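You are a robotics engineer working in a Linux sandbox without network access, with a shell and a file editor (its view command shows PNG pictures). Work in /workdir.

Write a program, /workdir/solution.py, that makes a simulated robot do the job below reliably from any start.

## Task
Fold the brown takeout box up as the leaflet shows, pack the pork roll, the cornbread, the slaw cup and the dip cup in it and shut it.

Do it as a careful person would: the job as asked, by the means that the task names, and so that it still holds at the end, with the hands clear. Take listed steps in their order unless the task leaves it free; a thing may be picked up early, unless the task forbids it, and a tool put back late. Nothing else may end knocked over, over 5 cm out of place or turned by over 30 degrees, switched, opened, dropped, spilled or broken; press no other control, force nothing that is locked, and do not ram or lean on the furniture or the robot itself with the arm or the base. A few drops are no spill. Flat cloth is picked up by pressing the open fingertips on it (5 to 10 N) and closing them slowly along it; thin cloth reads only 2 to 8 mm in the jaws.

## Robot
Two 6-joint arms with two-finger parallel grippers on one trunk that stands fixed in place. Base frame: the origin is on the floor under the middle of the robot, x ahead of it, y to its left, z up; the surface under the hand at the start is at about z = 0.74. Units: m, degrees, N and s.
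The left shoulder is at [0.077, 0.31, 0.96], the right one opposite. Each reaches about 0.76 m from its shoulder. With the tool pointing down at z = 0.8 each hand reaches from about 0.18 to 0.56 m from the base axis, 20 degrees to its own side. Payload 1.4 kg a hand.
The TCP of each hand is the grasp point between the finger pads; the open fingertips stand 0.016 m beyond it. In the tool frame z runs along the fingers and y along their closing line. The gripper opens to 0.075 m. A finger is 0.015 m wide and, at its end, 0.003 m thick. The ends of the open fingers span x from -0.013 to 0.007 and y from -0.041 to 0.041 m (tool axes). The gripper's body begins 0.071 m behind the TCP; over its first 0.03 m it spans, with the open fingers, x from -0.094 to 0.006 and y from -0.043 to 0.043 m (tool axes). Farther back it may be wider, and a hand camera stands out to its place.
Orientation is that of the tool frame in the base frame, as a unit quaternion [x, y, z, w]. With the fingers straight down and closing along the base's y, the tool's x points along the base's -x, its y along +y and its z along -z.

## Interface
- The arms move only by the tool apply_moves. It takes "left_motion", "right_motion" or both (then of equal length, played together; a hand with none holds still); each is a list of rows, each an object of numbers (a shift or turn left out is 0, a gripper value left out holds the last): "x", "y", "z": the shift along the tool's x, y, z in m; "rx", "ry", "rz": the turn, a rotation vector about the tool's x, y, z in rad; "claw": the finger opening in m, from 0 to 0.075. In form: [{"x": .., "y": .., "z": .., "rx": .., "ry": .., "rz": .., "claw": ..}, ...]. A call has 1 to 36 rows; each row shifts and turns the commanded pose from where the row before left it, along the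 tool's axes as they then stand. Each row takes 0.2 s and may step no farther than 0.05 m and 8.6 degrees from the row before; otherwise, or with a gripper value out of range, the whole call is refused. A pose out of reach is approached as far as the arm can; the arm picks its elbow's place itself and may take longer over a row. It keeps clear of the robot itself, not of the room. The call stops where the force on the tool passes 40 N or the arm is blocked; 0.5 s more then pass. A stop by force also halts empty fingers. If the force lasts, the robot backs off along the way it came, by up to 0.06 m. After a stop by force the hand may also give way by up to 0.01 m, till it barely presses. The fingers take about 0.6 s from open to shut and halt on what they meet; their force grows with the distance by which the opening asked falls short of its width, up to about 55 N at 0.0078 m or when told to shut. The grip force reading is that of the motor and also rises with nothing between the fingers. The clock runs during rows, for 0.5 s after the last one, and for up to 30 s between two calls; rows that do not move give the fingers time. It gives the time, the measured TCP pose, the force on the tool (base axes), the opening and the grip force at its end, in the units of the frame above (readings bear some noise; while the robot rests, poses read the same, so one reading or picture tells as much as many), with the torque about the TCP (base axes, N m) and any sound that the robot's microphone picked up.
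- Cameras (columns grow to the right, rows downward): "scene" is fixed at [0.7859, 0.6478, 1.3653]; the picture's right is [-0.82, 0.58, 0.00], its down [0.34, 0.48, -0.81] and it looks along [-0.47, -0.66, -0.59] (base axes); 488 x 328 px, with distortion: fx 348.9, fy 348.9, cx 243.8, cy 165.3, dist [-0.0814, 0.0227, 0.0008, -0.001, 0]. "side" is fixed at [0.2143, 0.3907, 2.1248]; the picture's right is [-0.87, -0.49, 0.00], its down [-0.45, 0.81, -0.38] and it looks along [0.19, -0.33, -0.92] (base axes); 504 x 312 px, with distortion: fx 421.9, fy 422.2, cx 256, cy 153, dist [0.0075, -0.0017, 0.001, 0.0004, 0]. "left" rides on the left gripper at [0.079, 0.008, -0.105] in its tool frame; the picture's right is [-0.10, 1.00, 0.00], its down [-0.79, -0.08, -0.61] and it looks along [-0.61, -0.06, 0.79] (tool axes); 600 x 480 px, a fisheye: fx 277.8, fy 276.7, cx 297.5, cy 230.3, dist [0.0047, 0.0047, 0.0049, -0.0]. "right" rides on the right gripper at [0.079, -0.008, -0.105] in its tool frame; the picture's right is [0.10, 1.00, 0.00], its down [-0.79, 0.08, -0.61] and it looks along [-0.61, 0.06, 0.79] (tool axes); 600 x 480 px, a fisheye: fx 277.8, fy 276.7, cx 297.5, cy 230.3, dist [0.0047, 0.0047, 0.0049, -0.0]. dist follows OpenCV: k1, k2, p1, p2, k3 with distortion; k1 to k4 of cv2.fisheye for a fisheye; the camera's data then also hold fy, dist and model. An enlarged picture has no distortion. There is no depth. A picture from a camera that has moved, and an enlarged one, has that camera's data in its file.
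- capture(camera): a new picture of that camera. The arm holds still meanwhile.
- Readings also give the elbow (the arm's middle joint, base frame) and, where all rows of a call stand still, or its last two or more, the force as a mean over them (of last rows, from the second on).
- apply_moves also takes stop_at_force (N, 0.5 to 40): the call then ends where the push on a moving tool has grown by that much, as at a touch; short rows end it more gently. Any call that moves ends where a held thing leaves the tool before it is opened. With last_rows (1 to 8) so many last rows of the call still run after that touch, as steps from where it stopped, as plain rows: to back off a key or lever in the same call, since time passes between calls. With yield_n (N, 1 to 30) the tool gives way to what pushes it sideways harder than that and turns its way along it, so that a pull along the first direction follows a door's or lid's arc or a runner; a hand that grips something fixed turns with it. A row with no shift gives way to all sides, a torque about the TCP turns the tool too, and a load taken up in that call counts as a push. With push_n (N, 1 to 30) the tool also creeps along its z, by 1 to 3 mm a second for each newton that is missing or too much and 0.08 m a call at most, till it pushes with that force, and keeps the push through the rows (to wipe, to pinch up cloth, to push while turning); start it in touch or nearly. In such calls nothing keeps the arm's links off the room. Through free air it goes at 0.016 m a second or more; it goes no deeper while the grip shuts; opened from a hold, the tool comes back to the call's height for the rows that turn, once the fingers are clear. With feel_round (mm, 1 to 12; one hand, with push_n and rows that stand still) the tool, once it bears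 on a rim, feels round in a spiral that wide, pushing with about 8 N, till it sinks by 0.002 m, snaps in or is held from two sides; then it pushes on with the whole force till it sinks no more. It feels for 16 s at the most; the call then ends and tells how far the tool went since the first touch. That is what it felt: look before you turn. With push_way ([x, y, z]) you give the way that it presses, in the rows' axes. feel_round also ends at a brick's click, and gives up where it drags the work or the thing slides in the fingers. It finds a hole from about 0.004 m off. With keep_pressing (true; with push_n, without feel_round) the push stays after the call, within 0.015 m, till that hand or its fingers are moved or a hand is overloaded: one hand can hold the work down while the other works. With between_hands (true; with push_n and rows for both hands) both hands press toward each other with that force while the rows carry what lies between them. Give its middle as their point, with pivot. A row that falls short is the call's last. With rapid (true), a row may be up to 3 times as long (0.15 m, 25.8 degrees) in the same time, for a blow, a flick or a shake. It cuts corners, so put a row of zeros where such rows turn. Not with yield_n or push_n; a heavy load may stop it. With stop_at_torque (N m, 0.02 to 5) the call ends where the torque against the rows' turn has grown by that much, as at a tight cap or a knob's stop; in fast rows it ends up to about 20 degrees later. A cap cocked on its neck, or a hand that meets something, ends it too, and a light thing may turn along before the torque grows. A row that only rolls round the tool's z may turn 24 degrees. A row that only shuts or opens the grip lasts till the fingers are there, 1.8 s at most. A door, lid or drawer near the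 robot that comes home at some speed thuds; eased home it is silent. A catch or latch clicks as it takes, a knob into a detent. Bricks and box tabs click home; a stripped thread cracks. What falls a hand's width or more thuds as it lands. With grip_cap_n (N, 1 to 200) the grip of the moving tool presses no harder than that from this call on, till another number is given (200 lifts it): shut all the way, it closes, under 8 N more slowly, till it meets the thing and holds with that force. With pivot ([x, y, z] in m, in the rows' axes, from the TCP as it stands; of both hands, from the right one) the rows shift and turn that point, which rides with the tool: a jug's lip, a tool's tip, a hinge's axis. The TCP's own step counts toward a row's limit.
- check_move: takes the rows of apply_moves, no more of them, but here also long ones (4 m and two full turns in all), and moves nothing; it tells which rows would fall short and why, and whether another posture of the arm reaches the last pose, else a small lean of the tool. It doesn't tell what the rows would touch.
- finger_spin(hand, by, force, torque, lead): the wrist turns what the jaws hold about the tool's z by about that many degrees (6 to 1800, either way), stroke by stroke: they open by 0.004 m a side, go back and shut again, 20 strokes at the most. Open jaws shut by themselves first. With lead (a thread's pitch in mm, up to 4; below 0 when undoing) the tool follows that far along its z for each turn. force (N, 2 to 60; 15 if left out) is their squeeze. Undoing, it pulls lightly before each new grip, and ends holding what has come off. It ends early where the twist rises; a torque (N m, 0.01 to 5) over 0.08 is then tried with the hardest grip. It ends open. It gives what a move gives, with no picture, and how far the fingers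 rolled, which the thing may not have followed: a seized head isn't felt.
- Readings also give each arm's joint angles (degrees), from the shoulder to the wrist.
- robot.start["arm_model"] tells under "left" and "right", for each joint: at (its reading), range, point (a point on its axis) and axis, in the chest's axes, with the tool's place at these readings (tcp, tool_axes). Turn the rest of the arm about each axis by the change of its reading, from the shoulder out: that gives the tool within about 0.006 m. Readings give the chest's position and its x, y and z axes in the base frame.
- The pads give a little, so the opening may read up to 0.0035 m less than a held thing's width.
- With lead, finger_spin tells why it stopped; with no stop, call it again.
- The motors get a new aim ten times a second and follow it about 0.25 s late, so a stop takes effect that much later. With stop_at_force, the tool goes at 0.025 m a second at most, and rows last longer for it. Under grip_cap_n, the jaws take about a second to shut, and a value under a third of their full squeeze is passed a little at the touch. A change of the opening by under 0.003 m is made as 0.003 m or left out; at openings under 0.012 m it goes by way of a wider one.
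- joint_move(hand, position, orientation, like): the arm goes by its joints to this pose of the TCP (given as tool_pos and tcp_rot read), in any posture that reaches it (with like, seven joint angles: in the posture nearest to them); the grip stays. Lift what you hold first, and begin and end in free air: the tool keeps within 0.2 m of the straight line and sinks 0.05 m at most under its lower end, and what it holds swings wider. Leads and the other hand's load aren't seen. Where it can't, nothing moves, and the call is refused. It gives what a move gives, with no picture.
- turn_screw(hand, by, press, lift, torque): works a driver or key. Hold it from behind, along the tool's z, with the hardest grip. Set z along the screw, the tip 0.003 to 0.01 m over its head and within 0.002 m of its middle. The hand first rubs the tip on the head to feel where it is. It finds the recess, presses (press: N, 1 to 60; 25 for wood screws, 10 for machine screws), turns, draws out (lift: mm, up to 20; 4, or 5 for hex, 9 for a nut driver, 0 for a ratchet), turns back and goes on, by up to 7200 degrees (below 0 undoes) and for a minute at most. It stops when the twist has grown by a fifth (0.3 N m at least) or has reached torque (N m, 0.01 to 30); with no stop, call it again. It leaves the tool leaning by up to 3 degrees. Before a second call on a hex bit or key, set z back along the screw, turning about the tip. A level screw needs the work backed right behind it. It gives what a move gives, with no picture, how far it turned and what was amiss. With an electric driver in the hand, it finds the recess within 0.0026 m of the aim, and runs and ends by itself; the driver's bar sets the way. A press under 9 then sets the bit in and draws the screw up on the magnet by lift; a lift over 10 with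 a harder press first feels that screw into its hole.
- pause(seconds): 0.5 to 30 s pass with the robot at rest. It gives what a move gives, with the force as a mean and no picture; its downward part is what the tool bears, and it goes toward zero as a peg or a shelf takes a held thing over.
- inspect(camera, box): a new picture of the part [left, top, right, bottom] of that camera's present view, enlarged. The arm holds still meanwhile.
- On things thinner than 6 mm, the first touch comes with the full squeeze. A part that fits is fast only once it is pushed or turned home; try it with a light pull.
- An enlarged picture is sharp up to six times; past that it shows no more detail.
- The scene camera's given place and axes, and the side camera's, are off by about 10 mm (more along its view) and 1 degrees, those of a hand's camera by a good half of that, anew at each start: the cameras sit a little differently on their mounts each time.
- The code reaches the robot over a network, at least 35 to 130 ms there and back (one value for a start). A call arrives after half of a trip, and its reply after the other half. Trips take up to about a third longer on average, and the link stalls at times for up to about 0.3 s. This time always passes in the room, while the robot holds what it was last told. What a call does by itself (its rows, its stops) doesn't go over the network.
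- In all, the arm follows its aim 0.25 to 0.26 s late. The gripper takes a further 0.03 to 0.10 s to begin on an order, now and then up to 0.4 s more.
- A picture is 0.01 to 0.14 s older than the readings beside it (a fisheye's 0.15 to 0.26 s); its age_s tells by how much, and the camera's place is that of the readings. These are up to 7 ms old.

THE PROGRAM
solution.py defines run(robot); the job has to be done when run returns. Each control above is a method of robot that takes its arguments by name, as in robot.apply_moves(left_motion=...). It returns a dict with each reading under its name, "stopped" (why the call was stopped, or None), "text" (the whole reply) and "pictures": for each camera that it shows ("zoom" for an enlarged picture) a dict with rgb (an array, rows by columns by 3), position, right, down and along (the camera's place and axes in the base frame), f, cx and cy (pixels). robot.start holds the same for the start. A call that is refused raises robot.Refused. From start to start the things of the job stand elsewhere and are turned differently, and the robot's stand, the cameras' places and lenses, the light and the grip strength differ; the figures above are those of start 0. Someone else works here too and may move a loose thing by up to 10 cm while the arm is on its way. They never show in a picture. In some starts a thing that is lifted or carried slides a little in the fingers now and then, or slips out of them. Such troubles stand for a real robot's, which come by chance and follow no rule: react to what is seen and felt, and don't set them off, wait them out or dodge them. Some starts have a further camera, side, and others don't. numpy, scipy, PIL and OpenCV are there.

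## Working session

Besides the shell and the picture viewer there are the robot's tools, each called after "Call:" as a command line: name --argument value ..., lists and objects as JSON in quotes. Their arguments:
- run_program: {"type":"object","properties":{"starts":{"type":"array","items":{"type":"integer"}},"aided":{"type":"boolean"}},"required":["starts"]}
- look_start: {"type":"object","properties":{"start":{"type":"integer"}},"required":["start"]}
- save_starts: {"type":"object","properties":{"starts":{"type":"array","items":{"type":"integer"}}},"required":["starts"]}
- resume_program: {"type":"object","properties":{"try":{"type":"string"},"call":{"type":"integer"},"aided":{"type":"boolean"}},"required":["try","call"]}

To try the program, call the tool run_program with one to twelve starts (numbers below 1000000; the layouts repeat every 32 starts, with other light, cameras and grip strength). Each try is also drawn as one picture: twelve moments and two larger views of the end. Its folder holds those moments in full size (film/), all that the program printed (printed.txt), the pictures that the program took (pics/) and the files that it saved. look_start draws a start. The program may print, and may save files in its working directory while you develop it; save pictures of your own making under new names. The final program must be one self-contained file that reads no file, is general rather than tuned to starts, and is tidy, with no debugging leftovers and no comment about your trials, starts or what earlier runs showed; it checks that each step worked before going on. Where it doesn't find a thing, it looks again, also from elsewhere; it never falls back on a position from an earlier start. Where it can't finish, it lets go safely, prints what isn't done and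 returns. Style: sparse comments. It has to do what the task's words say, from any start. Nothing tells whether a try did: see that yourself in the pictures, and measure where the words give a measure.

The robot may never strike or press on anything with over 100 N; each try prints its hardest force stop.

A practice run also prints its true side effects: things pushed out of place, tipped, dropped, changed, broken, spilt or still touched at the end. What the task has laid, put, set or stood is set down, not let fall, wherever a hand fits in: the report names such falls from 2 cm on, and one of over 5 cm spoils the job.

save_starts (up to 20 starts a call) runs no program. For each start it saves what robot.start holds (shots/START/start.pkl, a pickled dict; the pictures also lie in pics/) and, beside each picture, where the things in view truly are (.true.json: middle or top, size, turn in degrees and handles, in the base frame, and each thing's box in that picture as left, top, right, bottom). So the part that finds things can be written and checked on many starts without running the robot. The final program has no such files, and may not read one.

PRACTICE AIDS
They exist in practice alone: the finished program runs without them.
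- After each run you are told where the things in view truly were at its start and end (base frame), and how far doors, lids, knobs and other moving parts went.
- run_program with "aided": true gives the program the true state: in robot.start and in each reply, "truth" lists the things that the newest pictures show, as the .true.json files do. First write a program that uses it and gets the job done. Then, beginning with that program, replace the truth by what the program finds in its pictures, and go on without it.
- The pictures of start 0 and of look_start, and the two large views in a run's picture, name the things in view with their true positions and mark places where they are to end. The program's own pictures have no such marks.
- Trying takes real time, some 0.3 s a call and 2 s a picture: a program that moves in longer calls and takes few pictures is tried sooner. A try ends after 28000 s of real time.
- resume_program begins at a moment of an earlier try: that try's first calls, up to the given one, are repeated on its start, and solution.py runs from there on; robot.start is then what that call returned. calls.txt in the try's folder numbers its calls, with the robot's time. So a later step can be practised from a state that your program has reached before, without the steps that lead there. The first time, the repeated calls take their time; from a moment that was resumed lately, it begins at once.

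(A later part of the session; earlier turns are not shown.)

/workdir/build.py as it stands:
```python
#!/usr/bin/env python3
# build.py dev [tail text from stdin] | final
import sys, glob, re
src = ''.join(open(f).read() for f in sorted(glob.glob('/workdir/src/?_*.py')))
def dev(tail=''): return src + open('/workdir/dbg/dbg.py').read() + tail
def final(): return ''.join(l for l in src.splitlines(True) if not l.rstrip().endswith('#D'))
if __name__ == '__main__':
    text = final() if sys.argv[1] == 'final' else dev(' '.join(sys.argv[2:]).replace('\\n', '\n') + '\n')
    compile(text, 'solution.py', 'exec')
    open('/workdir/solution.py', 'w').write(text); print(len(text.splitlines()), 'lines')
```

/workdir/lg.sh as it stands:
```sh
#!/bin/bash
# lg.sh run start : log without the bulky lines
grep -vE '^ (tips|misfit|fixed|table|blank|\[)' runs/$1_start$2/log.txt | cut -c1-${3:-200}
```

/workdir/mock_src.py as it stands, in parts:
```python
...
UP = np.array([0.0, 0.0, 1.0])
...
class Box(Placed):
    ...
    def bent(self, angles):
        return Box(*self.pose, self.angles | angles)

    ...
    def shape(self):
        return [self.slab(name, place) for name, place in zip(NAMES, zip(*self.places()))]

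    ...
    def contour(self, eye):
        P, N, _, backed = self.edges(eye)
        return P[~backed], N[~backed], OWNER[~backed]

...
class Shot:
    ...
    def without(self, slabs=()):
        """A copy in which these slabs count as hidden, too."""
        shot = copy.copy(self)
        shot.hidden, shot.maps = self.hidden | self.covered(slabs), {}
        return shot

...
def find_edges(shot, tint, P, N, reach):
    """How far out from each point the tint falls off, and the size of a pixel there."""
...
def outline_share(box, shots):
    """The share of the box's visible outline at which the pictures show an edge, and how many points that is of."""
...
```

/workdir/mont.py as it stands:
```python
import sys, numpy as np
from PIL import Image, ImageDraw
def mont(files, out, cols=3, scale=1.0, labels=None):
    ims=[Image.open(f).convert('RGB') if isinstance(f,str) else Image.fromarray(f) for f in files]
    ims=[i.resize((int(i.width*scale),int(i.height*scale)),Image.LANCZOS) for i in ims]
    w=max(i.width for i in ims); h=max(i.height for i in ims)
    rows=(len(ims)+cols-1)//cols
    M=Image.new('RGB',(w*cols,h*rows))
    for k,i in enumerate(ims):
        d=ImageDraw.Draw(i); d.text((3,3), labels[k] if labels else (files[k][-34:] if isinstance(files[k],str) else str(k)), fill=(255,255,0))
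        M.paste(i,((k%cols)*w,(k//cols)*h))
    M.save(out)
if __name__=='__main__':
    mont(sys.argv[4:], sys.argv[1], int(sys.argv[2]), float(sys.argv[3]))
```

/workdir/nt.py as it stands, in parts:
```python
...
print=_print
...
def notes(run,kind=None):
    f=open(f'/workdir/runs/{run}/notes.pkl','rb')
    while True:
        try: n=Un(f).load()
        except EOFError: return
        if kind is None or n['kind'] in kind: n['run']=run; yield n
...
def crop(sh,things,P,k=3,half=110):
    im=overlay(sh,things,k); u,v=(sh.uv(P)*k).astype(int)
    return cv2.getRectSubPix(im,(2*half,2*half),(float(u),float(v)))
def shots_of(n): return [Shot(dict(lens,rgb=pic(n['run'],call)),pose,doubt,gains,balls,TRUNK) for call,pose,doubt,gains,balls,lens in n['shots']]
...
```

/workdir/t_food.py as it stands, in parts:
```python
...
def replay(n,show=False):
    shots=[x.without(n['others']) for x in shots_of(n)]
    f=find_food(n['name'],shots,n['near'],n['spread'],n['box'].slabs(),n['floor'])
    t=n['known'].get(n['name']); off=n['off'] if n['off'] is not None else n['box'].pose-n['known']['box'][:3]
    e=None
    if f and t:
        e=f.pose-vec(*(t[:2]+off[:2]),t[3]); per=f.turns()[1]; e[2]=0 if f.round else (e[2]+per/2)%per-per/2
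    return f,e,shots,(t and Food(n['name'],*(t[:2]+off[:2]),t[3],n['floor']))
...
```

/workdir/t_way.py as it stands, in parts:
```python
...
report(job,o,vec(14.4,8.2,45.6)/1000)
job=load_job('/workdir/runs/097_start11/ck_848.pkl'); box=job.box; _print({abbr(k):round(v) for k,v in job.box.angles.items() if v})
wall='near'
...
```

```bash
cd /workdir && cat ld.py; cat ov.py | head -40; cat t_food.py | head -60; cat t_look.py | head -50
```

```text
import sys,os
_argv=sys.argv[:]; sys.argv=sys.argv[:1]
exec(open('/workdir/mock.py').read().split("if __name__")[0])
os.chdir('/workdir'); sys.argv=_argv
def notes(run):
    f=open(f'/workdir/runs/{run}/notes.pkl','rb')
    while True:
        try: yield Un(f).load()
        except EOFError: return
import pickle, json, glob, numpy as np
from PIL import Image
d=pickle.load(open('shots/0/start.pkl','rb'))
for k,v in d.items():
    if k!='pictures': print(k, v)
for s in range(20):
    d=pickle.load(open(f'shots/{s}/start.pkl','rb'))
    th={}
    for f in glob.glob(f'shots/{s}/pics/*.true.json'):
        for t in json.load(open(f))['things']: th[t['name']]=t
    print(s, list(d['pictures']), np.round(d['left_tool_pos'],2), np.round(d['right_tool_pos'],2))
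    for n,t in th.items():
        if 'size' in t: print('   ',n,t.get('centre',t.get('top')),t['size'],t['yaw'])
from nt import *
def replay(n,show=False):
    shots=[x.without(n['others']) for x in shots_of(n)]
    f=find_food(n['name'],shots,n['near'],n['spread'],n['box'].slabs(),n['floor'])
    t=n['known'].get(n['name']); off=n['off'] if n['off'] is not None else n['box'].pose-n['known']['box'][:3]
    e=None
    if f and t:
        e=f.pose-vec(*(t[:2]+off[:2]),t[3]); per=f.turns()[1]; e[2]=0 if f.round else (e[2]+per/2)%per-per/2
    return f,e,shots,(t and Food(n['name'],*(t[:2]+off[:2]),t[3],n['floor']))
if __name__=='__main__':
  for run in sys.argv[1:]:
    out=[]
    for n in notes(run,['food']):
        if n['spread']<0.02: continue
        f,e,_,t=replay(n)
        out.append('%d %s%d %s %s'%(n['call'],n['name'][:3],len(n['shots']),f and '%.2f'%f.fit[0],None if e is None else np.round(e*[1000,1000,1]).astype(int)))
    print(run,' | '.join(out))
from nt import *
import sys
def stats(box,shots):
    out=[]
    for sh in shots:
        P,N,_=box.contour(sh.eye)
        i,o=sh.read('card',P-N*0.003),sh.read('card',P+N*0.003)
        off,pix=find_edges(sh,'card',P,N,0.004)
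        ok=np.isfinite(i+o)
        out.append('%d: in %.2f out %.2f edge %.2f px %.1f'%(ok.sum(),np.nanmean(i),np.nanmean(o),(np.abs(off[ok])<np.maximum(0.0015,pix[ok])).mean(),np.median(pix)*1000))
    return ' | '.join(out)
for s in (17,5,1,10):
    ns=list(notes('087_start%d'%s,['look']))
    for n in ns[::max(1,len(ns)//4)][:5]:
        shots=[x.without(n['things']) for x in shots_of(n)]
        tr=n['truth']; box=n['box'].bent({k:v for k,v in n['known'].items() if k in NAMES and abs(v)>1.5})
        box.set(*(vec(*n['known']['box'][:3])+n['off']))
        refine(box,shots,(0.004,0.002))
        print(s,n['call'],'%.2f'%outline_share(box,shots)[0],stats(box,shots))
```

```bash
cd /workdir && sed -n 1,355p src/b_model.py
```

```text
def mirrored(points):
    return [(-x, y) for x, y in points[::-1]]


def both_halves(points):
    return points + mirrored(points)


def make_panels():
    """Parent, hinge point, way out from the hinge and outline of each panel on the flat blank."""
    ear = [(104.8, 88.3), (152.5, 88.3), (152.5, 128), (142.3, 147.7), (104.8, 147.7)]
    wing = [(97, 150.7), (106, 152.4), (115, 158.7), (124, 169), (133, 182.7), (141.5, 200.4), (141.5, 293), (97, 310)]
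    side = [(101.6, -88.8), (154.4, -88.8), (154.4, 88.8), (101.6, 88.8)]
    table = {
        'base': (None, (0, 0), (0, 1), both_halves([(101.6, -91.5), (101.6, 91.8)])),
        'front': ('base', (0, -91.5), (0, -1), both_halves([(102.6, -144.6), (102.6, -91.5)])),
        'top': ('front', (0, -144.6), (0, -1), both_halves([(99, -151.3), (99, -144.6)])),
        'inner': ('top', (0, -151.3), (0, -1), both_halves([(95.9, -202), (98.7, -151.3)])),
        'back': ('base', (0, 91.8), (0, 1), both_halves([(101.1, 91.8), (101.1, 144.7)])),
        'lid': ('back', (0, 144.7), (0, 1), both_halves([(97.2, 144.7), (97.2, 317.6)])),
        'flap': ('lid', (0, 317.6), (0, 1), both_halves([(91.5, 317.6), (80, 362)])),
    }
    for name, s, turn in (('near', 1, list), ('far', -1, mirrored)):
        table[name] = 'base', (s * 101.6, 0), (s, 0), turn(side)
        table[name + ' back ear'] = name, (s * 128.6, 88.3), (0, 1), turn(ear)
        table[name + ' front ear'] = name, (s * 128.6, -88.3), (0, -1), turn([(x, -y) for x, y in ear[::-1]])
        table[name + ' wing'] = 'lid', (s * 97, 247), (s, 0), turn(wing)
    return {name: (parent, vec(*hinge, 0) / 1000, vec(*out, 0), np.c_[outline, np.zeros(len(outline))] / 1000)
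            for name, (parent, hinge, out, outline) in table.items()}


PANELS = make_panels()
CHAIN = 'front', 'top', 'inner'
WALLS, FRONT_EARS, BACK_EARS = ('near', 'far'), ('far front ear', 'near front ear'), ('far back ear', 'near back ear')
EARS, TUCKS = FRONT_EARS + BACK_EARS, ('far wing', 'near wing', 'flap')


def rim_of(outline, gap):
    """Points along a convex outline that runs anticlockwise, and the ways out from them."""
    points, ways = [], []
    for a, b in zip(outline, np.roll(outline, -1, 0)):
        count = int(round(norm(b - a) / gap))
        points += [a + (b - a) * (k + 0.5) / count for k in range(count)]
        ways += [np.cross(unit(b - a), UP)] * count
    return np.array(points), np.array(ways)


def sides_of(outline):
    """Rows (a, b, c) for which a x + b y + c is the distance outside each side."""
    ways = np.cross(unit(np.roll(outline, -1, 0) - outline), UP)
    return np.resize(np.c_[ways[:, :2], -(ways * outline).sum(1)], (8, 3))


def lineage(name):
    return [name] + lineage(PANELS[name][0]) if PANELS[name][0] else []


NAMES = list(PANELS)
SIDES = np.array([sides_of(panel[3]) for panel in PANELS.values()])
CARRIES = np.array([[hinge in lineage(name) for hinge in NAMES] for name in NAMES])
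RIMS = [rim_of(panel[3], 0.009) for panel in PANELS.values()]
RIM, RIM_OUT = (np.concatenate(part) for part in zip(*RIMS))
OWNER = np.repeat(np.arange(len(NAMES)), [len(rim[0]) for rim in RIMS])
CREASED = (((RIM + RIM_OUT * 0.0015 + UP) @ SIDES.transpose(0, 2, 1)).max(-1) < 0).any(0)


def across(P, eye, along, out):
    """Ways out from edges, square to them and to the lines of sight."""
    N = unit(np.cross(along, P - eye))
    return N * np.sign((N * out).sum(-1))[:, None]


class Placed:
    """Something that stands on the table."""

    floor = TABLE

    def __init__(self, x, y, yaw):
        self.set(x, y, yaw)

    def set(self, x, y, yaw):
        self.c, self.yaw, self.R = vec(x, y, self.floor), yaw, rz(yaw)

    @property
    def pose(self):
        return vec(*self.c[:2], self.yaw)

    def w(self, *p):
        return self.c + np.array(p[0] if len(p) == 1 else p, float) @ self.R.T

    def b(self, p):
        return (p - self.c) @ self.R


class Box(Placed):
    tint = 'card'

    def __init__(self, x, y, yaw, angles=None):
        super().__init__(x, y, yaw)
        self.angles = dict.fromkeys(PANELS, 0.0) | (angles or {})

    def bent(self, angles):
        return Box(*self.pose, self.angles | angles)

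    def moved(self, pose):
        return Box(*pose, self.angles)

    def place(self, name, above=None):
        """Turn and shift that carry the panel from the flat blank to where it is."""
        parent, hinge, out, _ = PANELS[name]
        if parent is None:
            return self.R, self.c + UP * CARD / 2
        R, t = above or self.place(parent)
        turned = R @ expm(vec(out[1], -out[0], 0) * np.radians(self.angles[name]))
        return turned, t + (R - turned) @ hinge

    def places(self):
        found = {}
        for name, panel in PANELS.items():
            found[name] = self.place(name, found.get(panel[0]))
        return [np.array(part) for part in zip(*found.values())]

    def hinge(self, name):
        """Middle of the hinge, and the panel's axes: out from the hinge, along it, off the inner face."""
        R, t = self.place(name)
        _, hinge, out, _ = PANELS[name]
        return t + R @ hinge, R @ np.array([out, (-out[1], out[0], 0), UP]).T

    def slab(self, name, place=None):
        R, t = place or self.place(name)
        outline = PANELS[name][3]
        low, high = outline.min(0), outline.max(0)
        return t + R @ (low + high) / 2, R, (high - low + UP * CARD) / 2

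    def slabs(self, skip=()):
        """The panels that stand up from the table."""
        slabs = [self.slab(name, place) for name, place in zip(NAMES, zip(*self.places())) if name not in skip]
        return [s for s in slabs if s[0][2] > TABLE + CARD]

    def shape(self):
        return [self.slab(name, place) for name, place in zip(NAMES, zip(*self.places()))]

    def rim(self):
        R, t = self.places()
        return np.einsum('nij,nj->ni', R[OWNER], RIM) + t[OWNER]

    def edges(self, eye, picked=slice(None)):
        """The panels' outlines as seen from there: points, ways out, and whether card lies before or behind them."""
        R, t = self.places()
        rim, rim_out, owner = RIM[picked], RIM_OUT[picked], OWNER[picked]
        local = np.einsum('pji,pj->pi', R, eye - t)
        sight = local[owner] - rim
        face = np.sign(sight[:, 2]) * -np.sign((sight * rim_out).sum(1))
        out, up = np.einsum('nij,nj->ni', R[owner], rim_out), R[owner, :, 2]
        P = np.einsum('nij,nj->ni', R[owner], rim) + t[owner] + up * face[:, None] * CARD / 2
        N = across(P, eye, np.cross(up, out), out + up * face[:, None])
        rays = (P + N * 0.003 - eye) @ R
        depth = -local[:, None, 2] / (rays[..., 2] + 1e-12)
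        hit = ((local[:, None] + rays * depth[..., None] + UP) @ SIDES.transpose(0, 2, 1)).max(-1) < 0.001
        hit[owner, np.arange(len(owner))] = False
        return P, N, (hit & (depth < 0.992)).any(0), hit.any(0)

    def contour(self, eye):
        P, N, _, backed = self.edges(eye)
        return P[~backed], N[~backed], OWNER[~backed]

    def marks(self, eye, gap):
        """Tints, the points where they should show or not, and the weights of these."""
        P, N, _ = self.contour(eye if self.slabs() else self.c + 100 * UP)
        P, N = (a[::len(a) // (30 if gap > 0.03 else 60) + 1] for a in (P, N))
        N = N * gap * np.resize([0.5, 1.4, 0.9], (len(N), 1))
        return [('card', P - N, 1.2), ('card', P + N, -0.8)]


class Leaflet(Placed):
    FOOT, HALF, HEIGHT, TILT = vec(0, -0.0965, 0.002), 0.21, 0.297, rx(62.5)
    DRAWINGS = (-0.098, 0.052, 0.025), (0.102, 0.045, 0.022), (0.152, 0.143, 0.015), (-0.148, 0.222, 0.01)

    def sheet(self, u, v):
        return self.w(self.FOOT + np.stack(np.broadcast_arrays(u, v, 0), -1) @ self.TILT.T)

    def slabs(self):
        sheet = self.sheet(0, self.HEIGHT / 2), self.R @ self.TILT, vec(self.HALF + 0.01, self.HEIGHT / 2 + 0.01, 0.012)
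        return [sheet, (self.w(0, 0.01, 0.01), self.R, vec(self.HALF, 0.095, 0.01))]

    def marks(self, eye, gap):
        def border(out, top):
            u, v = np.linspace(-0.19, 0.19, 10), np.linspace(0.02, top, 5)
            return np.r_[self.sheet(u, -out), self.sheet(self.HALF + out, v), self.sheet(-self.HALF - out, v)]

        brown = [self.sheet(u + r * cosd(a), v + r * sind(a)) for u, v, r in self.DRAWINGS for a in (45, 135, 225, 315)]
        white = self.sheet(*np.meshgrid((-0.18, -0.02, 0.04, 0.17), (0.03, 0.07))).reshape(-1, 3)
        return [('paper', np.r_[border(-min(gap, 0.015), 0.28), white], 1), ('paper', border(gap, 0.1), -0.7), ('card', np.array(brown), 1.5)]


class Food(Placed):
    KINDS = {'pork roll': ('card', 0.125, 0.052, 0.038), 'cornbread': ('yellow', 0.052, 0.052, 0.034),
             'slaw cup': ('green', 0.056, 0.056, 0.04), 'dip cup': ('red', 0.05, 0.05, 0.032)}

    def __init__(self, name, x, y, yaw, floor=TABLE):
        self.name, self.floor, self.tint, self.size = name, floor, self.KINDS[name][0], vec(*self.KINDS[name][1:])
        self.round, self.long = 'cup' in name, name == 'pork roll'
        self.wide, self.loose = min(WIDE, self.size[1] + 0.022), self.size[1] + 0.009
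        super().__init__(x, y, yaw)

    def slabs(self):
        middle, half = self.c + UP * self.size[2] / 2, self.size / 2
        return [(middle, rz(a), half * [0.98, 0.55, 1]) for a in (0, 60, 120)] if self.round else [(middle, self.R, half)]

    def balls(self):
        spots = self.w(np.outer((-0.037, 0, 0.037) if self.long else (0,), (1, 0, 0)) + UP * 0.02)
        return spots, np.full(len(spots), self.size[1] / 2 + 0.005 * (not self.round))

    def turns(self):
        """Turns after which it looks the same."""
        return np.arange(0, 360, 15 if self.round else 180 if self.long else 90)

    def grips(self):
        """Fingertip places and tool axes in its own frame, for each turn and each kind of grip, and the drawbacks of the kinds."""
        alongs = (0, -0.02, 0.02, -0.04, 0.04) if self.long else (0, -0.006) if self.round else (0, -0.012, -0.022)
        pitch, side, along = combos(np.arange(-30, 56, 6.0), (0, -10, 10, -20, 20), alongs)
        Rs = rx(side) @ ry(-pitch) @ frame(-UP, vec(-1, 0, 0))
        low = 0.008 + lowest(Rs, self.size[1] + 0.012)
        depth = np.clip(self.size[2] * 0.55 - low, 0.004, 0.01)
        tips = np.c_[along, 0 * along, np.maximum(low, self.size[2] * 0.3)] + Rs[..., 2] * [1, 1, 0] * depth[:, None]
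        flaws = np.abs(pitch) / 250 + np.abs(side) / 50 + np.abs(along) * (15 if self.long else 30)
        return tips @ rz(-self.turns()), rz(self.turns())[:, None] @ Rs, flaws

    def corners(self):
        """Corners of its coloured part: the whole of it, or the pork roll's label."""
        x, y, top = self.size * [0.5, 0.5, 1]
        if self.round:
            return np.concatenate([hor(np.arange(0, 360, 15)) * x * r + UP * z for r, z in ((1, top - 0.001), (1, top - 0.003), (0.8, 0))])
        ends = [(0.0255, 0.0105, top)] if self.long else [(x - a, y - b, z) for z in (0.002, top - 0.002) for a, b in ((0.003, 0.0005), (0.0005, 0.003))]
        return np.array([(i * a, j * b, z) for a, b, z in ends for i in (1, -1) for j in (1, -1)])

    def marks(self, eye, gap):
        P = self.w(self.corners())
        Q = (P - eye) @ frame(P.mean(0) - eye, vec(1, 0.3, 0))
        Q = np.float32(Q[:, :2] / Q[:, 2:] * norm(eye - self.c) * 1000)
        hull = cv2.convexHull(Q, returnPoints=False)[:, 0]
        hull = np.r_[hull, hull[0]]
        done = np.r_[0, np.cumsum(norm(np.diff(Q[hull], axis=0)))]
        A, B = (np.stack([np.interp((np.arange(36) + share) / 36 * done[-1], done, v) for v in P[hull].T], 1) for share in (0.45, 0.55))
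        N = across(A, eye, B - A, A - P.mean(0)) * np.resize([0.5, 1.4, 0.9], (36, 1))
        inside, outside = A - N * min(gap, 0.005), A + N * gap
        if self.long:
            foil = self.w([(x, y, self.size[2]) for x in (-0.05, -0.038, 0.038, 0.05) for y in (-0.012, 0, 0.012)])
            return [('card', inside, 1.2), ('card', outside, -0.8), ('paper', foil, 0.8), ('card', foil, -0.8)]
        if self.round:
            return [((self.tint, 'paper'), inside, 0.6), (self.tint, inside, 0.6), (self.tint, outside, -0.8)]
        return [('card', inside, 0.5), ('card', outside, -0.3 * (self.floor == TABLE)), ('yellow', inside, 0.7), ('yellow', outside, -0.7)]


class Table:
    def __init__(self, yaw, reaches):
        self.yaw, self.outs, self.reaches = yaw, hor(yaw + np.arange(0, 360, 90)), reaches

    def bear(self, P):
        """Puts the edges that weren't seen just beyond these points, which are known to lie on the table."""
        least = (P @ self.outs.T).max(0)
        self.reaches = np.where(self.reaches > least - 0.02, self.reaches, least + 0.03)

    def inside(self, P):
        """How far the points lie within the table's edges."""
        return (self.reaches - P @ self.outs.T).min(-1)


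def span(name):
    _, hinge, out, outline = PANELS[name]
    return ((outline - hinge) @ out).max()


def hand_balls(width):
    """Balls that fill the hand, in the tool's axes from the fingertip; the tips come first."""
    balls = []
    for depth, count in ((2, 2), (8, 3), (15, 3), (23, 4), (32, 4), (43, 4), (55, 4), (68, 4)):
        r = max(1.5, np.interp(depth, (0, 28, 68), (2, 6.5, 23.5)) / 2)
        for x in np.linspace(6 - r, -7 - 0.93 * depth + r, count):
            balls += [(x, s * (width * 500 + r), -depth, r) for s in (1, -1)]
    balls += [(x, y, -88, 15) for x in (-8, -32, -56, -82) for y in (-30, 0, 30)]
    balls += [(-45, 0, -125, 32), (-45, 0, -165, 30), (-82, 0, -116, 17), (85, 0, -132, 20)] + [(x, 0, -134, 8) for x in (5, 25, 45)]
    return np.array(balls) / 1000


WRIST_BALLS = np.array([(-70, 0, 78, 33), (-70, 0, 55, 31), (-25, 0, 66, 32), (-3, 0, 10, 47)]) / 1000
FOREARM_BALLS = np.array([(0, 0, -42, 40), (0, 0, -100, 35), (0, 0, -150, 38), (0, 0, -195, 48), (10, 0, -240, 70)]) / 1000


FINGERS = 56


def body(name, q, width=0.0):
    pts, R = links(name, q)
    swing, slope = rz(q[..., 0]), q[..., 1] + q[..., 2]
    parts = (pts[4], R, hand_balls(width)), (pts[2], swing @ ry(slope + q[..., 3]), WRIST_BALLS), (pts[2], swing @ ry(slope), FOREARM_BALLS)
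    centres = [p[..., None, :] + balls[:, :3] @ np.swapaxes(axes, -1, -2) for p, axes, balls in parts]
    return np.concatenate(centres, -2).astype(np.float32), np.concatenate([balls[:, 3] for _, _, balls in parts]).astype(np.float32)


def coarse(centres, radii):
    keep = (radii > 0.0075) | (np.arange(len(radii)) < 2)
    return centres[..., keep, :], radii[keep]


def bulk(centres, radii):
    keep = np.nonzero(radii > 0.0195)[0]
    return centres[..., keep, :], radii[keep]


def slab_gap(centres, radii, slabs):
    flat = centres.reshape(-1, 3).T
    gap = np.ones(flat.shape[1], np.float32)
    for middle, R, half in slabs:
        d = np.abs(np.float32(R.T) @ flat - np.float32(middle @ R)[:, None]) - np.float32(half)[:, None]
        gap = np.minimum(gap, np.sqrt((np.maximum(d, 0) ** 2).sum(0)) + np.minimum(d.max(0), 0))
    return (gap.reshape(centres.shape[:-1]) - radii).min(-1)


def ball_gap(centres, radii, others, other_radii):
    flat = centres.reshape(-1, 3)
    pairs = (-2 * others) @ flat.T
    pairs += (others ** 2).sum(1)[:, None] + np.float32(1e-6)
    pairs += (flat ** 2).sum(1)
    np.sqrt(np.abs(pairs, out=pairs), out=pairs)
    pairs -= other_radii[:, None]
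    return (pairs.min(0).reshape(centres.shape[:-1]) - radii).min(-1)


def jut(R, way, width=0.0):
    """How far the chisel-shaped tips stand out that way from the point between them."""
    d = way @ R
    return np.maximum(0.006 * d[..., 0], -0.007 * d[..., 0]) + (width / 2 + 0.002) * np.abs(d[..., 1])


def lowest(R, width=0.0):
    return jut(R, -UP, width)


TRUNK = [(vec(*middle), np.eye(3), vec(*half)) for middle, half in (
    ((0.03, 0, 0.826), (0.134, 0.435, 0.035)), ((0, 0, 0.9), (0.14, 0.12, 0.06)),
    ((0.06, 0.3, 0.94), (0.055, 0.05, 0.1)), ((0.06, -0.3, 0.94), (0.055, 0.05, 0.1)))]


RAIL = np.array([(x, y, z, 16) for x, z in ((-5, -92), (-12, -110)) for y in (-60, -40, -20, 0, 20, 40, 60)]) / 1000


def screen(name, q, width):
    """Balls that cover all of the arm that a camera may see."""
    centres, radii = body(name, q, width)
    pts, R = links(name, q)
    rail, upper = pts[4][..., None, :] + RAIL[:, :3] @ np.swapaxes(R, -1, -2), np.linspace(pts[0], pts[1], 7, axis=-2)
    return np.concatenate([centres, rail, upper], -2), np.concatenate([radii, RAIL[:, 3], np.full(7, 0.05)])
```

```bash
cd /workdir && cat nt.py; cat > t_gl.py <<'EOF'
from nt import *
for n in notes('097_start22',['glance']):
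    if n['call']<1115: continue
    sh=shots_of(n)[0].without(n['things'])
    box=n['box'].bent({})
    print(n['call'], {k:round(v) for k,v in box.angles.items() if v}, outline_share(box,[sh]))
    im=np.uint8(np.clip(sh.rgb,0,255)).copy()
    im=cv2.resize(im,None,fx=2,fy=2)
    hid=sh.hidden.repeat(12,0).repeat(12,1)[:im.shape[0],:im.shape[1]]
    im[hid]=im[hid]*0.6+np.array([0,0,80])
    P,N,o=box.contour(sh.eye)
    off,pix=find_edges(sh,'card',P,N,0.005)
    for uv,of in zip(sh.uv(P),off): cv2.circle(im,tuple(np.int32(uv*2+0.5)),2,(0,255,0) if abs(of)<0.002 else (255,0,0),-1)
    Image.fromarray(im).save('m.png'); break
EOF
python3 t_gl.py
```

```text
import sys, os, pickle, time, json, glob
os.environ['OMP_NUM_THREADS']='1'; os.environ['OPENBLAS_NUM_THREADS']='1'
sys.path.insert(0,'/workdir')
import build
open('/workdir/mock_src.py','w').write(build.dev()); exec(compile(build.dev(),'/workdir/mock_src.py','exec'))
from PIL import Image
from mont import mont
print=_print
QUIET=[]
def log(*a): QUIET.append(' '.join(map(str,a)))
def notes(run,kind=None):
    f=open(f'/workdir/runs/{run}/notes.pkl','rb')
    while True:
        try: n=Un(f).load()
        except EOFError: return
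        if kind is None or n['kind'] in kind: n['run']=run; yield n
import functools
@functools.cache
def picmap(run):
    calls=[int(l.split()[0]) for l in open(f'/workdir/runs/{run}/calls.txt') if 'capture' in l or 'inspect' in l]
    fs=sorted([f for f in glob.glob(f'/workdir/runs/{run}/pics/*.png') if '/000_' not in f],key=lambda f:int(os.path.basename(f).split('_')[0]))
    return dict(zip(calls[::-1],fs[::-1]))
def pic(run,call): return np.array(Image.open(picmap(run)[call]).convert('RGB'))
def crop(sh,things,P,k=3,half=110):
    im=overlay(sh,things,k); u,v=(sh.uv(P)*k).astype(int)
    return cv2.getRectSubPix(im,(2*half,2*half),(float(u),float(v)))
def shots_of(n): return [Shot(dict(lens,rgb=pic(n['run'],call)),pose,doubt,gains,balls,TRUNK) for call,pose,doubt,gains,balls,lens in n['shots']]
def overlay(shot,things,k=2):
    im=np.uint8(shot.lens['rgb']*np.where(shot.hidden.repeat(6,0).repeat(6,1)[:shot.rgb.shape[0],:shot.rgb.shape[1],None],0.6,1)); im=cv2.resize(im,None,fx=k,fy=k,interpolation=cv2.INTER_CUBIC)
    for t,col in things:
        if isinstance(t,Box): P,N,hid,_=t.edges(shot.eye); P=P[~hid]
        elif isinstance(t,Food): P=t.w(t.corners())
        else: P=t
        for u,v in shot.uv(P): cv2.circle(im,(int((u+.5)*k),int((v+.5)*k)),1,col,-1)
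    return im
1117 {'front': 89, 'top': 81, 'inner': 108, 'back': 18, 'lid': -2, 'flap': 62, 'near': 90, 'near back ear': 88, 'near front ear': 90, 'near wing': 92, 'far': 88, 'far back ear': 85, 'far front ear': 90, 'far wing': 91} (np.float64(0.1015625), np.int64(128))
```

View /workdir/m.png

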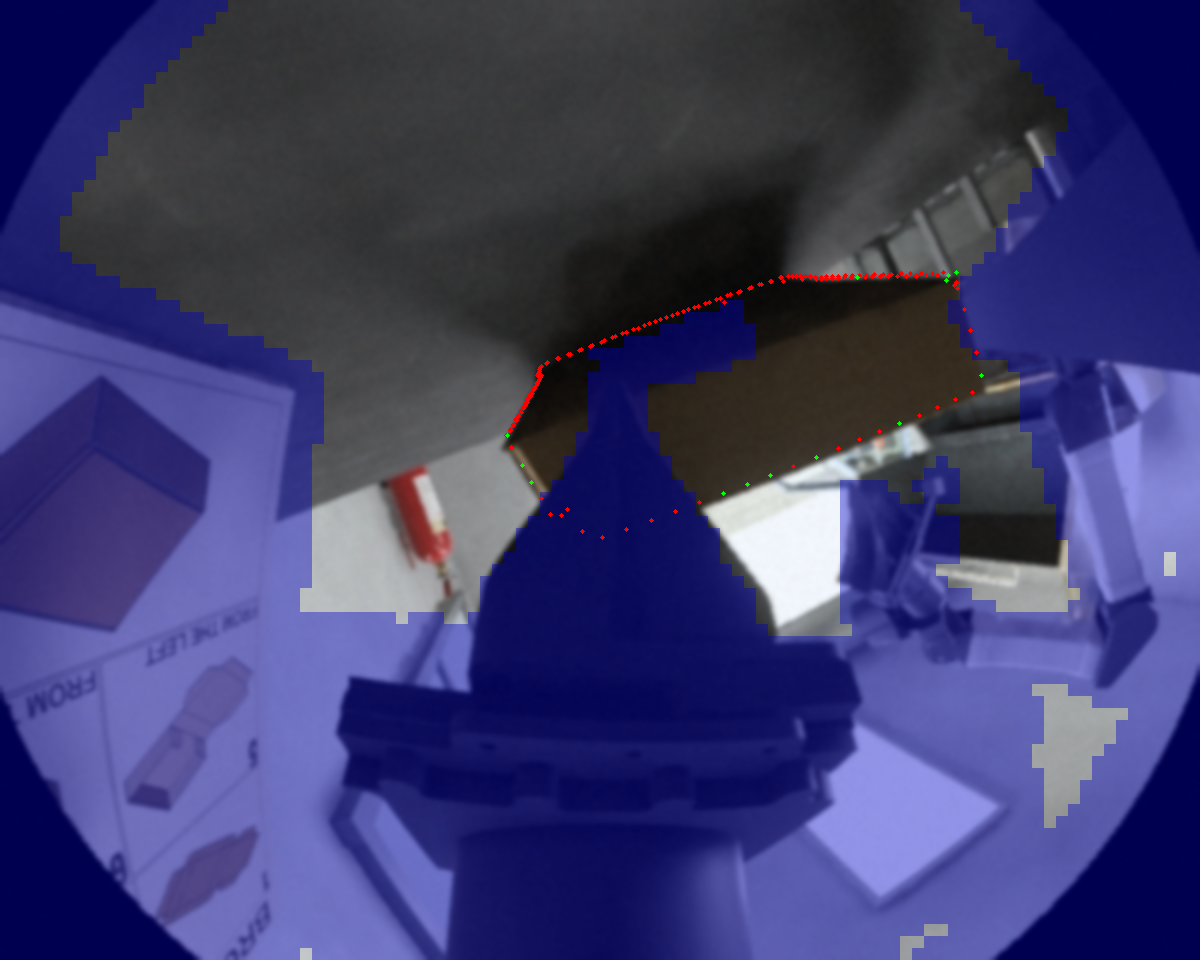

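```bash
cd /workdir && cat > t_pk.py <<'EOF'
from t_food import *
cases=[('097_start2',694),('097_start2',728),('097_start11',513),('097_start11',627),('097_start22',677),('097_start27',888),('097_start30',92),('097_start27',621)]
rows=[]
for run,call in cases:
    for n in notes(run,['food']):
        if n['call']!=call: continue
        if n['name']!='pork roll' and (run,call) not in (('097_start2',728),('097_start27',621)): continue
        if call==728 and n['name']!='cornbread' or call==621 and n['name']!='slaw cup': continue
        f,e,shots,t=replay(n)
        print(run,call,n['name'],n['spread'],n['floor'],f and f.fit,e, 'true',n['known'][n['name']],'near',n['near']*1000)
        ims=[crop(sh,[(t,(0,255,0))]+([(f,(255,0,0))] if f else []),t.c+UP*0.03,2,110) for sh in shots]
        ims+= [np.zeros_like(ims[0])]*(4-len(ims))
        rows.append(np.hstack(ims))
        break
im=np.vstack([np.hstack([rows[i],rows[i+4]]) for i in range(4)])
Image.fromarray(im).save('m.png')
EOF
python3 t_pk.py
```

```text
097_start2 694 pork roll 0.1 0.743 (np.float64(0.5204068097171691), np.float64(176.00000000100002)) [-0.1 -0.  22.3] true (0.38, -0.042, 0.762, -10.0, 0) near [388.3   8.3 740. ]
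097_start2 728 cornbread 0.16 0.74 None None true (0.351, 0.203, 0.766, -114.0, 90) near [421.  139.3 740. ]
097_start11 513 pork roll 0.015 0.74 None None true (0.685, 0.189, 0.759, 151.0, 0) near [680. 195. 740.]
097_start11 627 pork roll 0.015 0.74 None None true (0.685, 0.189, 0.759, 151.0, 0) near [687.  192.4 740. ]
097_start22 677 pork roll 0.1 0.743 None None true (0.316, -0.103, 0.762, -31.0, 0) near [323.6 -54.3 740. ]
097_start27 888 pork roll 0.1 0.743 None None true (0.352, -0.033, 0.762, -45.0, 0) near [390.4  10.1 740. ]
097_start30 92 pork roll 0.015 0.74 (np.float64(0.73874973114734), np.float64(100.800000001)) [-0.  -0.  34.7] true (0.501, 0.198, 0.759, 10.0, 0) near [503.5 200.1 740. ]
097_start27 621 slaw cup 0.03 0.74 (np.float64(0.7176926196919785), np.float64(31.200000001)) [0. 0. 0.] true (0.511, 0.197, 0.76, -145.0, 0) near [515.4 197.7 740. ]
```

View /workdir/m.png

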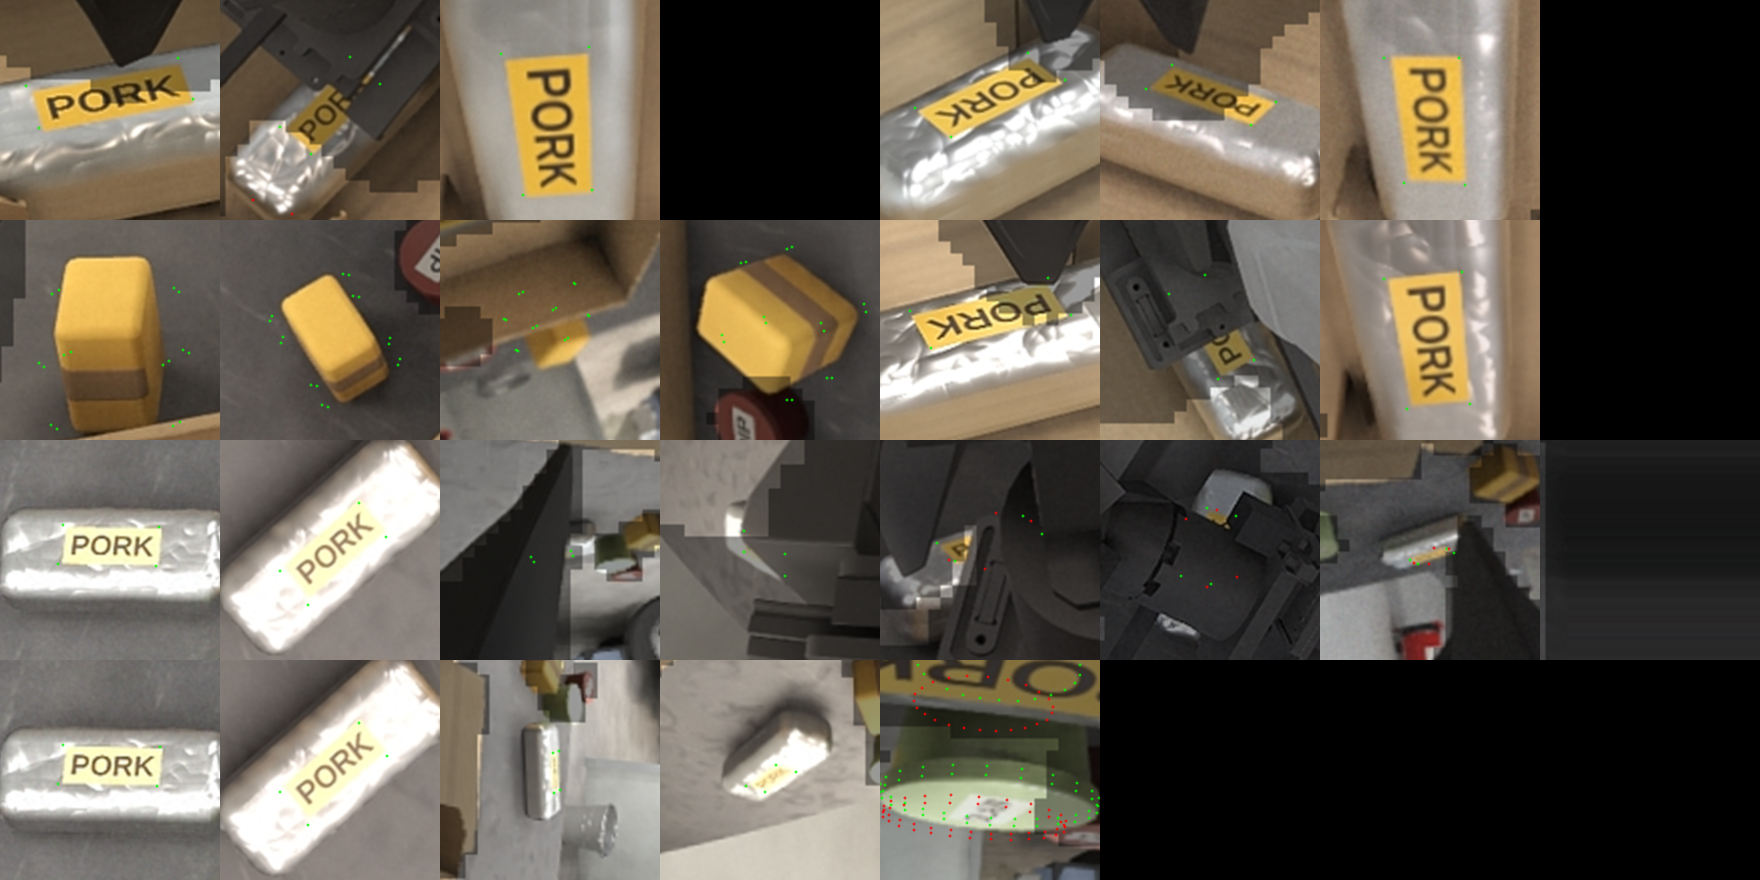

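```bash
cd /workdir && ./lg.sh 097 2 | awk '/== pack/{p=1} /== far wing/{p=0} p' | cut -c1-220; for s in 22 27; do echo; ./lg.sh 097 $s | awk '/== pack/{p=1} /== far wing/{p=0} p' | grep -E "shut|leg|down|packed|carry" | cut -c1-160; done; tail -25 runs/097_start2/printed.txt | cut -c1-300
```

```text
== pack (try 1) call 648 t 997 cpu 222 [365.2 -140.1 181. ]
 try pack [390. 10. 172.2] cost 1.71 merit 1.38
 haul 1.00 left 1 [365.2 -140.1 181. ] [390. 10. 172.2]
 glance left 139 0.95 156 [0.7 0.4 0.9]
 wall front 9.2 21.9 <366 -142 181> front=90 top=82 inner=98 near=90 nbe=86 nfe=90 far=89 ffe=90
 left [-1.7 0.5 -1.1] <390 8 172> front=90 top=82 inner=98 near=90 nbe=86 nfe=90 far=89 ffe=90
 fit 0.96 633
 LOOK 668 True err [-1. -1.7 -0.6] front=90/90 top=81/? inner=99/98 near=89/? nbe=86/86 nfe=90/90 far=90/? fbe=83/83 ffe=90/? 
 carry 0.86 pork roll left [3.1 0. 11.4] [0.3 0. -1. ] [380.9 -44.2 171.9] 35
 FOOD 675 pork roll err [-1.3 1.7 0.2] 1.00 91 
 seen [0.5 3.3 0. ] -0.4
 shut 43.9 4.7 [2.6 0.3 0.5] <320 207 759 -44 t0>
 leg 43.6 3.9 [3.6 0.9 2.8] <321 208 781 -44 t0>
 leg 43.6 4.4 [2.3 -3.6 1.9] <384 -49 836 -9 t1>
 glance left 65 0.82 73 [0.1 -1.1 0.2]
 down 43.6 [-0.1 0.5 -0.2] <381 -45 762 -9 t0>
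 FOOD 694 pork roll err [-83.7 -12.1 34.6] 0.53 175 WRONG 
 packed pork roll [3.1 49.2 -181.9]
 carry 0.69 cornbread left [-0.7 1.2 15.7] [-0.2 0.3 -0.9] [449.5 33.9 171.9] -70
 FOOD 700 cornbread err [-4.2 -0.1 0.6] 0.93 79 
 seen [1.1 1.9 0. ] -0.5
 shut 48.800000000000004 3.1 [-2. -0.2 -1.3] <387 285 757 -120 t0>
 leg 43.6 4.2 [-0.6 1. -1.9] <386 288 760 -119 t7>
 !! 706 apply_moves stopped in row 10 (left hand): the held thing left the tool; the commanded pose is now the measured one
PRINT Trouble at the step "pack": the left arm was held up (stopped in row 10 (left hand): the held thing left the tool; the commanded pose is now the measured one)
 !! 707 joint_move 
 fit 0.93 671
 LOOK 713 True err [-1.1 -1.9 -0.7] front=91/90 top=81/? inner=100/98 near=89/90 nbe=86/? nfe=90/90 far=90/89 fbe=83/? ffe=90/90 
 FOOD 717 slaw cup err [-1.7 -1.6 0. ] 0.81 267 
 FOOD 717 dip cup err [-0.9 -0.4 0. ] 0.80 139 
 FOOD 717 cornbread err None None not there
 FOOD 721 cornbread err None None not there
 FOOD 728 cornbread err None None WRONG 
== pack (try 2) call 728 t 1083 cpu 230 [388.2 8. 171.8]
 carry 0.69 cornbread left [-0.7 1.2 15.7] [-0.2 0.3 -0.9] [449.5 33.5 171.8] 16
 FOOD 735 cornbread err [6.5 -2. -0.2] 0.75 66 
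 seen [6.5 -2. 0. ] -0.2
 shut 46.199999999999996 9.5 [2. -0.2 -0.2] <350 203 768 -116 t90>
 leg 43.6 5.3 [2.6 -0. -0.7] <350 203 841 -115 t89>
 leg 43.6 4.8 [0.7 -0.3 0.3] <441 32 843 -99 t89>
 glance left 57 0.90 61 [-0.3 -1.4 0.3]
 down 43.6 [-1.3 0.7 1.5] <439 34 772 -99 t89>
 FOOD 752 cornbread err [8.7 -3.8 -0.5] 0.78 96 
 packed cornbread [-53.6 -33.1 -182.3]
 carry 0.57 slaw cup left [1.8 1. 16.1] [0.3 0.2 -0.9] [336.6 49.7 171.8] 37
 FOOD 756 slaw cup err [0.5 1.7 0. ] 1.00 72 
 seen [2.2 3.3 0. ] 0.0
 shut 54.5 8.9 [-0.3 -0. -1.8] <565 131 760 69 t0>
 leg 54.5 8.9 [-3.3 1.9 -9. ] <562 133 771 69 t1>
 leg 54.5 9.2 [0.1 1. -3.5] <344 46 833 106 t0>
 glance left 81 0.85 91 [1.4 -2.1 -0.1]
 down 54.5 [-0.2 0. -2.4] <341 47 763 106 t0>
 FOOD 774 slaw cup err [-0.7 -1.6 0. ] 0.59 140 
 packed slaw cup [58.2 -35.5 -171.8]
 carry 0.67 dip cup left [0.6 0.9 15. ] [0.2 0.2 -1. ] [390.8 42. 171.8] -23
 FOOD 779 dip cup err [-1.1 3.1 0. ] 0.99 72 
 seen [-0.2 3.5 0. ] 0.0
 shut 48.5 6.9 [-0.6 0. -2.4] <424 180 756 179 t0>
 leg 48.5 6.4 [0.1 1.3 -2.1] <425 180 775 179 t0>
 leg 48.5 6.5 [1.6 0.1 -0.5] <394 38 834 157 t1>
 glance left 75 0.82 84 [0.1 -0.9 0.6]
 down 48.5 [-0.1 0.5 -1.6] <393 39 760 156 t0>
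 FOOD 797 dip cup err [1.1 0.4 0. ] 0.94 63 
 packed dip cup [0.7 -34.6 -171.8]

 carry 0.62 pork roll left [2.4 0.6 17.4] [0.6 0.1 -0.8] [530. 90. -27.1] -0
 shut 42.0 5.8 [-0.4 0.6 -5. ] <682 193 762 -27 t10>
 leg 42.0 5.6 [-4.1 2.1 -15.3] <678 194 770 -27 t9>
 leg 42.0 5.9 [-1.8 -0.6 -5.8] <543 89 781 -27 t10>
 down 42.0 [-2.3 -0.2 -4.4] <544 89 764 -27 t10>
 carry 0.69 pork roll left [1.6 -0.9 15.7] [0.3 -0.2 -0.9] [296.8 -100. 149.6] -3
 shut 45.3 2.4 [-1. -0.5 -2.6] <545 89 762 -25 t7>
 leg 42.0 6.2 [-3.3 0.4 -7.7] <543 89 772 -26 t10>
 leg 42.0 5.8 [-2.1 -1.3 -3.3] <313 -102 832 -30 t10>
 down 42.0 [0.5 -0.7 -1. ] <317 -104 765 -30 t10>
 packed pork roll [-2.8 54. -180.6]
 carry 0.74 cornbread left [-0.8 0. 13.9] [-0.2 0. -1. ] [291.7 3.8 149.6] -72
 shut 49.099999999999994 3.4 [-2. 0.2 -2.7] <485 225 757 43 t0>
 leg 48.2 2.5 [-2.6 0.5 -5.3] <485 226 772 43 t4>
 leg 48.2 2.8 [0.2 -1.3 -0.5] <310 0 833 -30 t3>
 down 48.2 [-0.8 -1.2 -0.1] <310 0 761 -30 t3>
 packed cornbread [54.5 -34.8 -180.5]
 carry 0.73 slaw cup right [1.4 -0. 15. ] [0.2 -0. -1. ] [390. -53.9 149.6] 45
 shut 53.699999999999996 6.6 [-1.8 -1. -5.8] <615 -224 760 -62 t0>
 leg 53.699999999999996 6.7 [-6.8 -3.7 -15.2] <609 -226 768 -63 t1>
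 leg 53.699999999999996 6.8 [0.1 2.4 -4.2] <405 -56 836 -18 t0>
 down 53.699999999999996 [-0. 1.3 -3. ] <404 -56 765 -18 t1>
 packed slaw cup [-55.5 -32.5 -149.6]
 carry 0.73 dip cup left [1.1 0.2 15. ] [0.3 0. -1. ] [341.3 -25.3 149.6] -30
 shut 48.599999999999994 6.9 [0.8 -0.3 -0.6] <573 265 756 14 t0>
 leg 48.599999999999994 7.3 [-3.2 0.8 -10.5] <569 266 765 14 t1>
 leg 48.599999999999994 7.7 [0.1 -0.9 -2.2] <356 -26 829 -16 t0>
 down 48.599999999999994 [-0.3 -0.1 -3.1] <354 -26 759 -16 t0>
 packed dip cup [2. -33.5 -149.6]

 carry 0.92 pork roll left [3.1 0. 11.4] [0.3 0. -1. ] [353.4 -27.8 135.7] -43
 shut 45.6 2.7 [-1. -0.1 -0.2] <479 194 759 -1 t0>
 leg 45.6 2.6 [-1.4 0.3 -1.6] <478 194 777 -1 t0>
 leg 40.7 8.3 [-0.3 -2.1 4.2] <350 -31 825 -44 t0>
 down 40.7 [2.8 -4.4 5.9] <352 -33 762 -45 t0>
 packed pork roll [-5.8 52.6 -180.7]
 carry 0.68 cornbread left [2. 0.6 16.9] [0.5 0.2 -0.9] [454.9 -5.3 135.7] -25
 shut 46.800000000000004 2.9 [-1.3 -1.9 -5.2] <620 190 758 70 t3>
 leg 42.3 5.9 [-1.3 -3.7 -9.5] <621 190 761 71 t9>
 leg 42.3 5.5 [-2.6 0.8 -7.2] <451 -6 819 45 t10>
 down 42.1 [4.1 -3.9 7.9] <458 -13 762 45 t9>
 packed cornbread [-67.1 -37.9 -89.6]
 carry 0.80 slaw cup right [1.2 -0.7 14.3] [0.2 -0.1 -1. ] [373.3 74.3 135.7] 76
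 shut 53.8 6.5 [-1. -0.8 -1.9] <327 -432 760 141 t0>
 leg 53.8 5.9 [1. -3.3 -0.1] <329 -434 781 141 t1>
 leg 53.8 6.6 [3.7 -4.2 -4.4] <371 67 832 -144 t0>
 down 53.8 [-0.6 0.1 -1.6] <364 72 763 -143 t0>
 packed slaw cup [58.1 -27.9 -135.7]
 carry 0.85 dip cup left [3.6 0. 11.5] [0.6 0. -0.8] [417.3 31.4 135.7] -29
 shut 49.6 6.7 [-0.1 -0. -0.1] <523 283 756 126 t0>
 leg 49.6 6.8 [-0.7 0.8 -1.4] <522 283 774 126 t1>
 leg 49.6 6.9 [-0.1 -0.2 1.6] <412 31 833 96 t0>
 down 49.6 [2.4 -0.7 0.8] <414 27 759 96 t0>
 packed dip cup [-8.2 -35.4 -135.7]
Trouble at the step "pack": the left arm was held up (stopped in row 10 (left hand): the held thing left the tool; the commanded pose is now the measured one)
```

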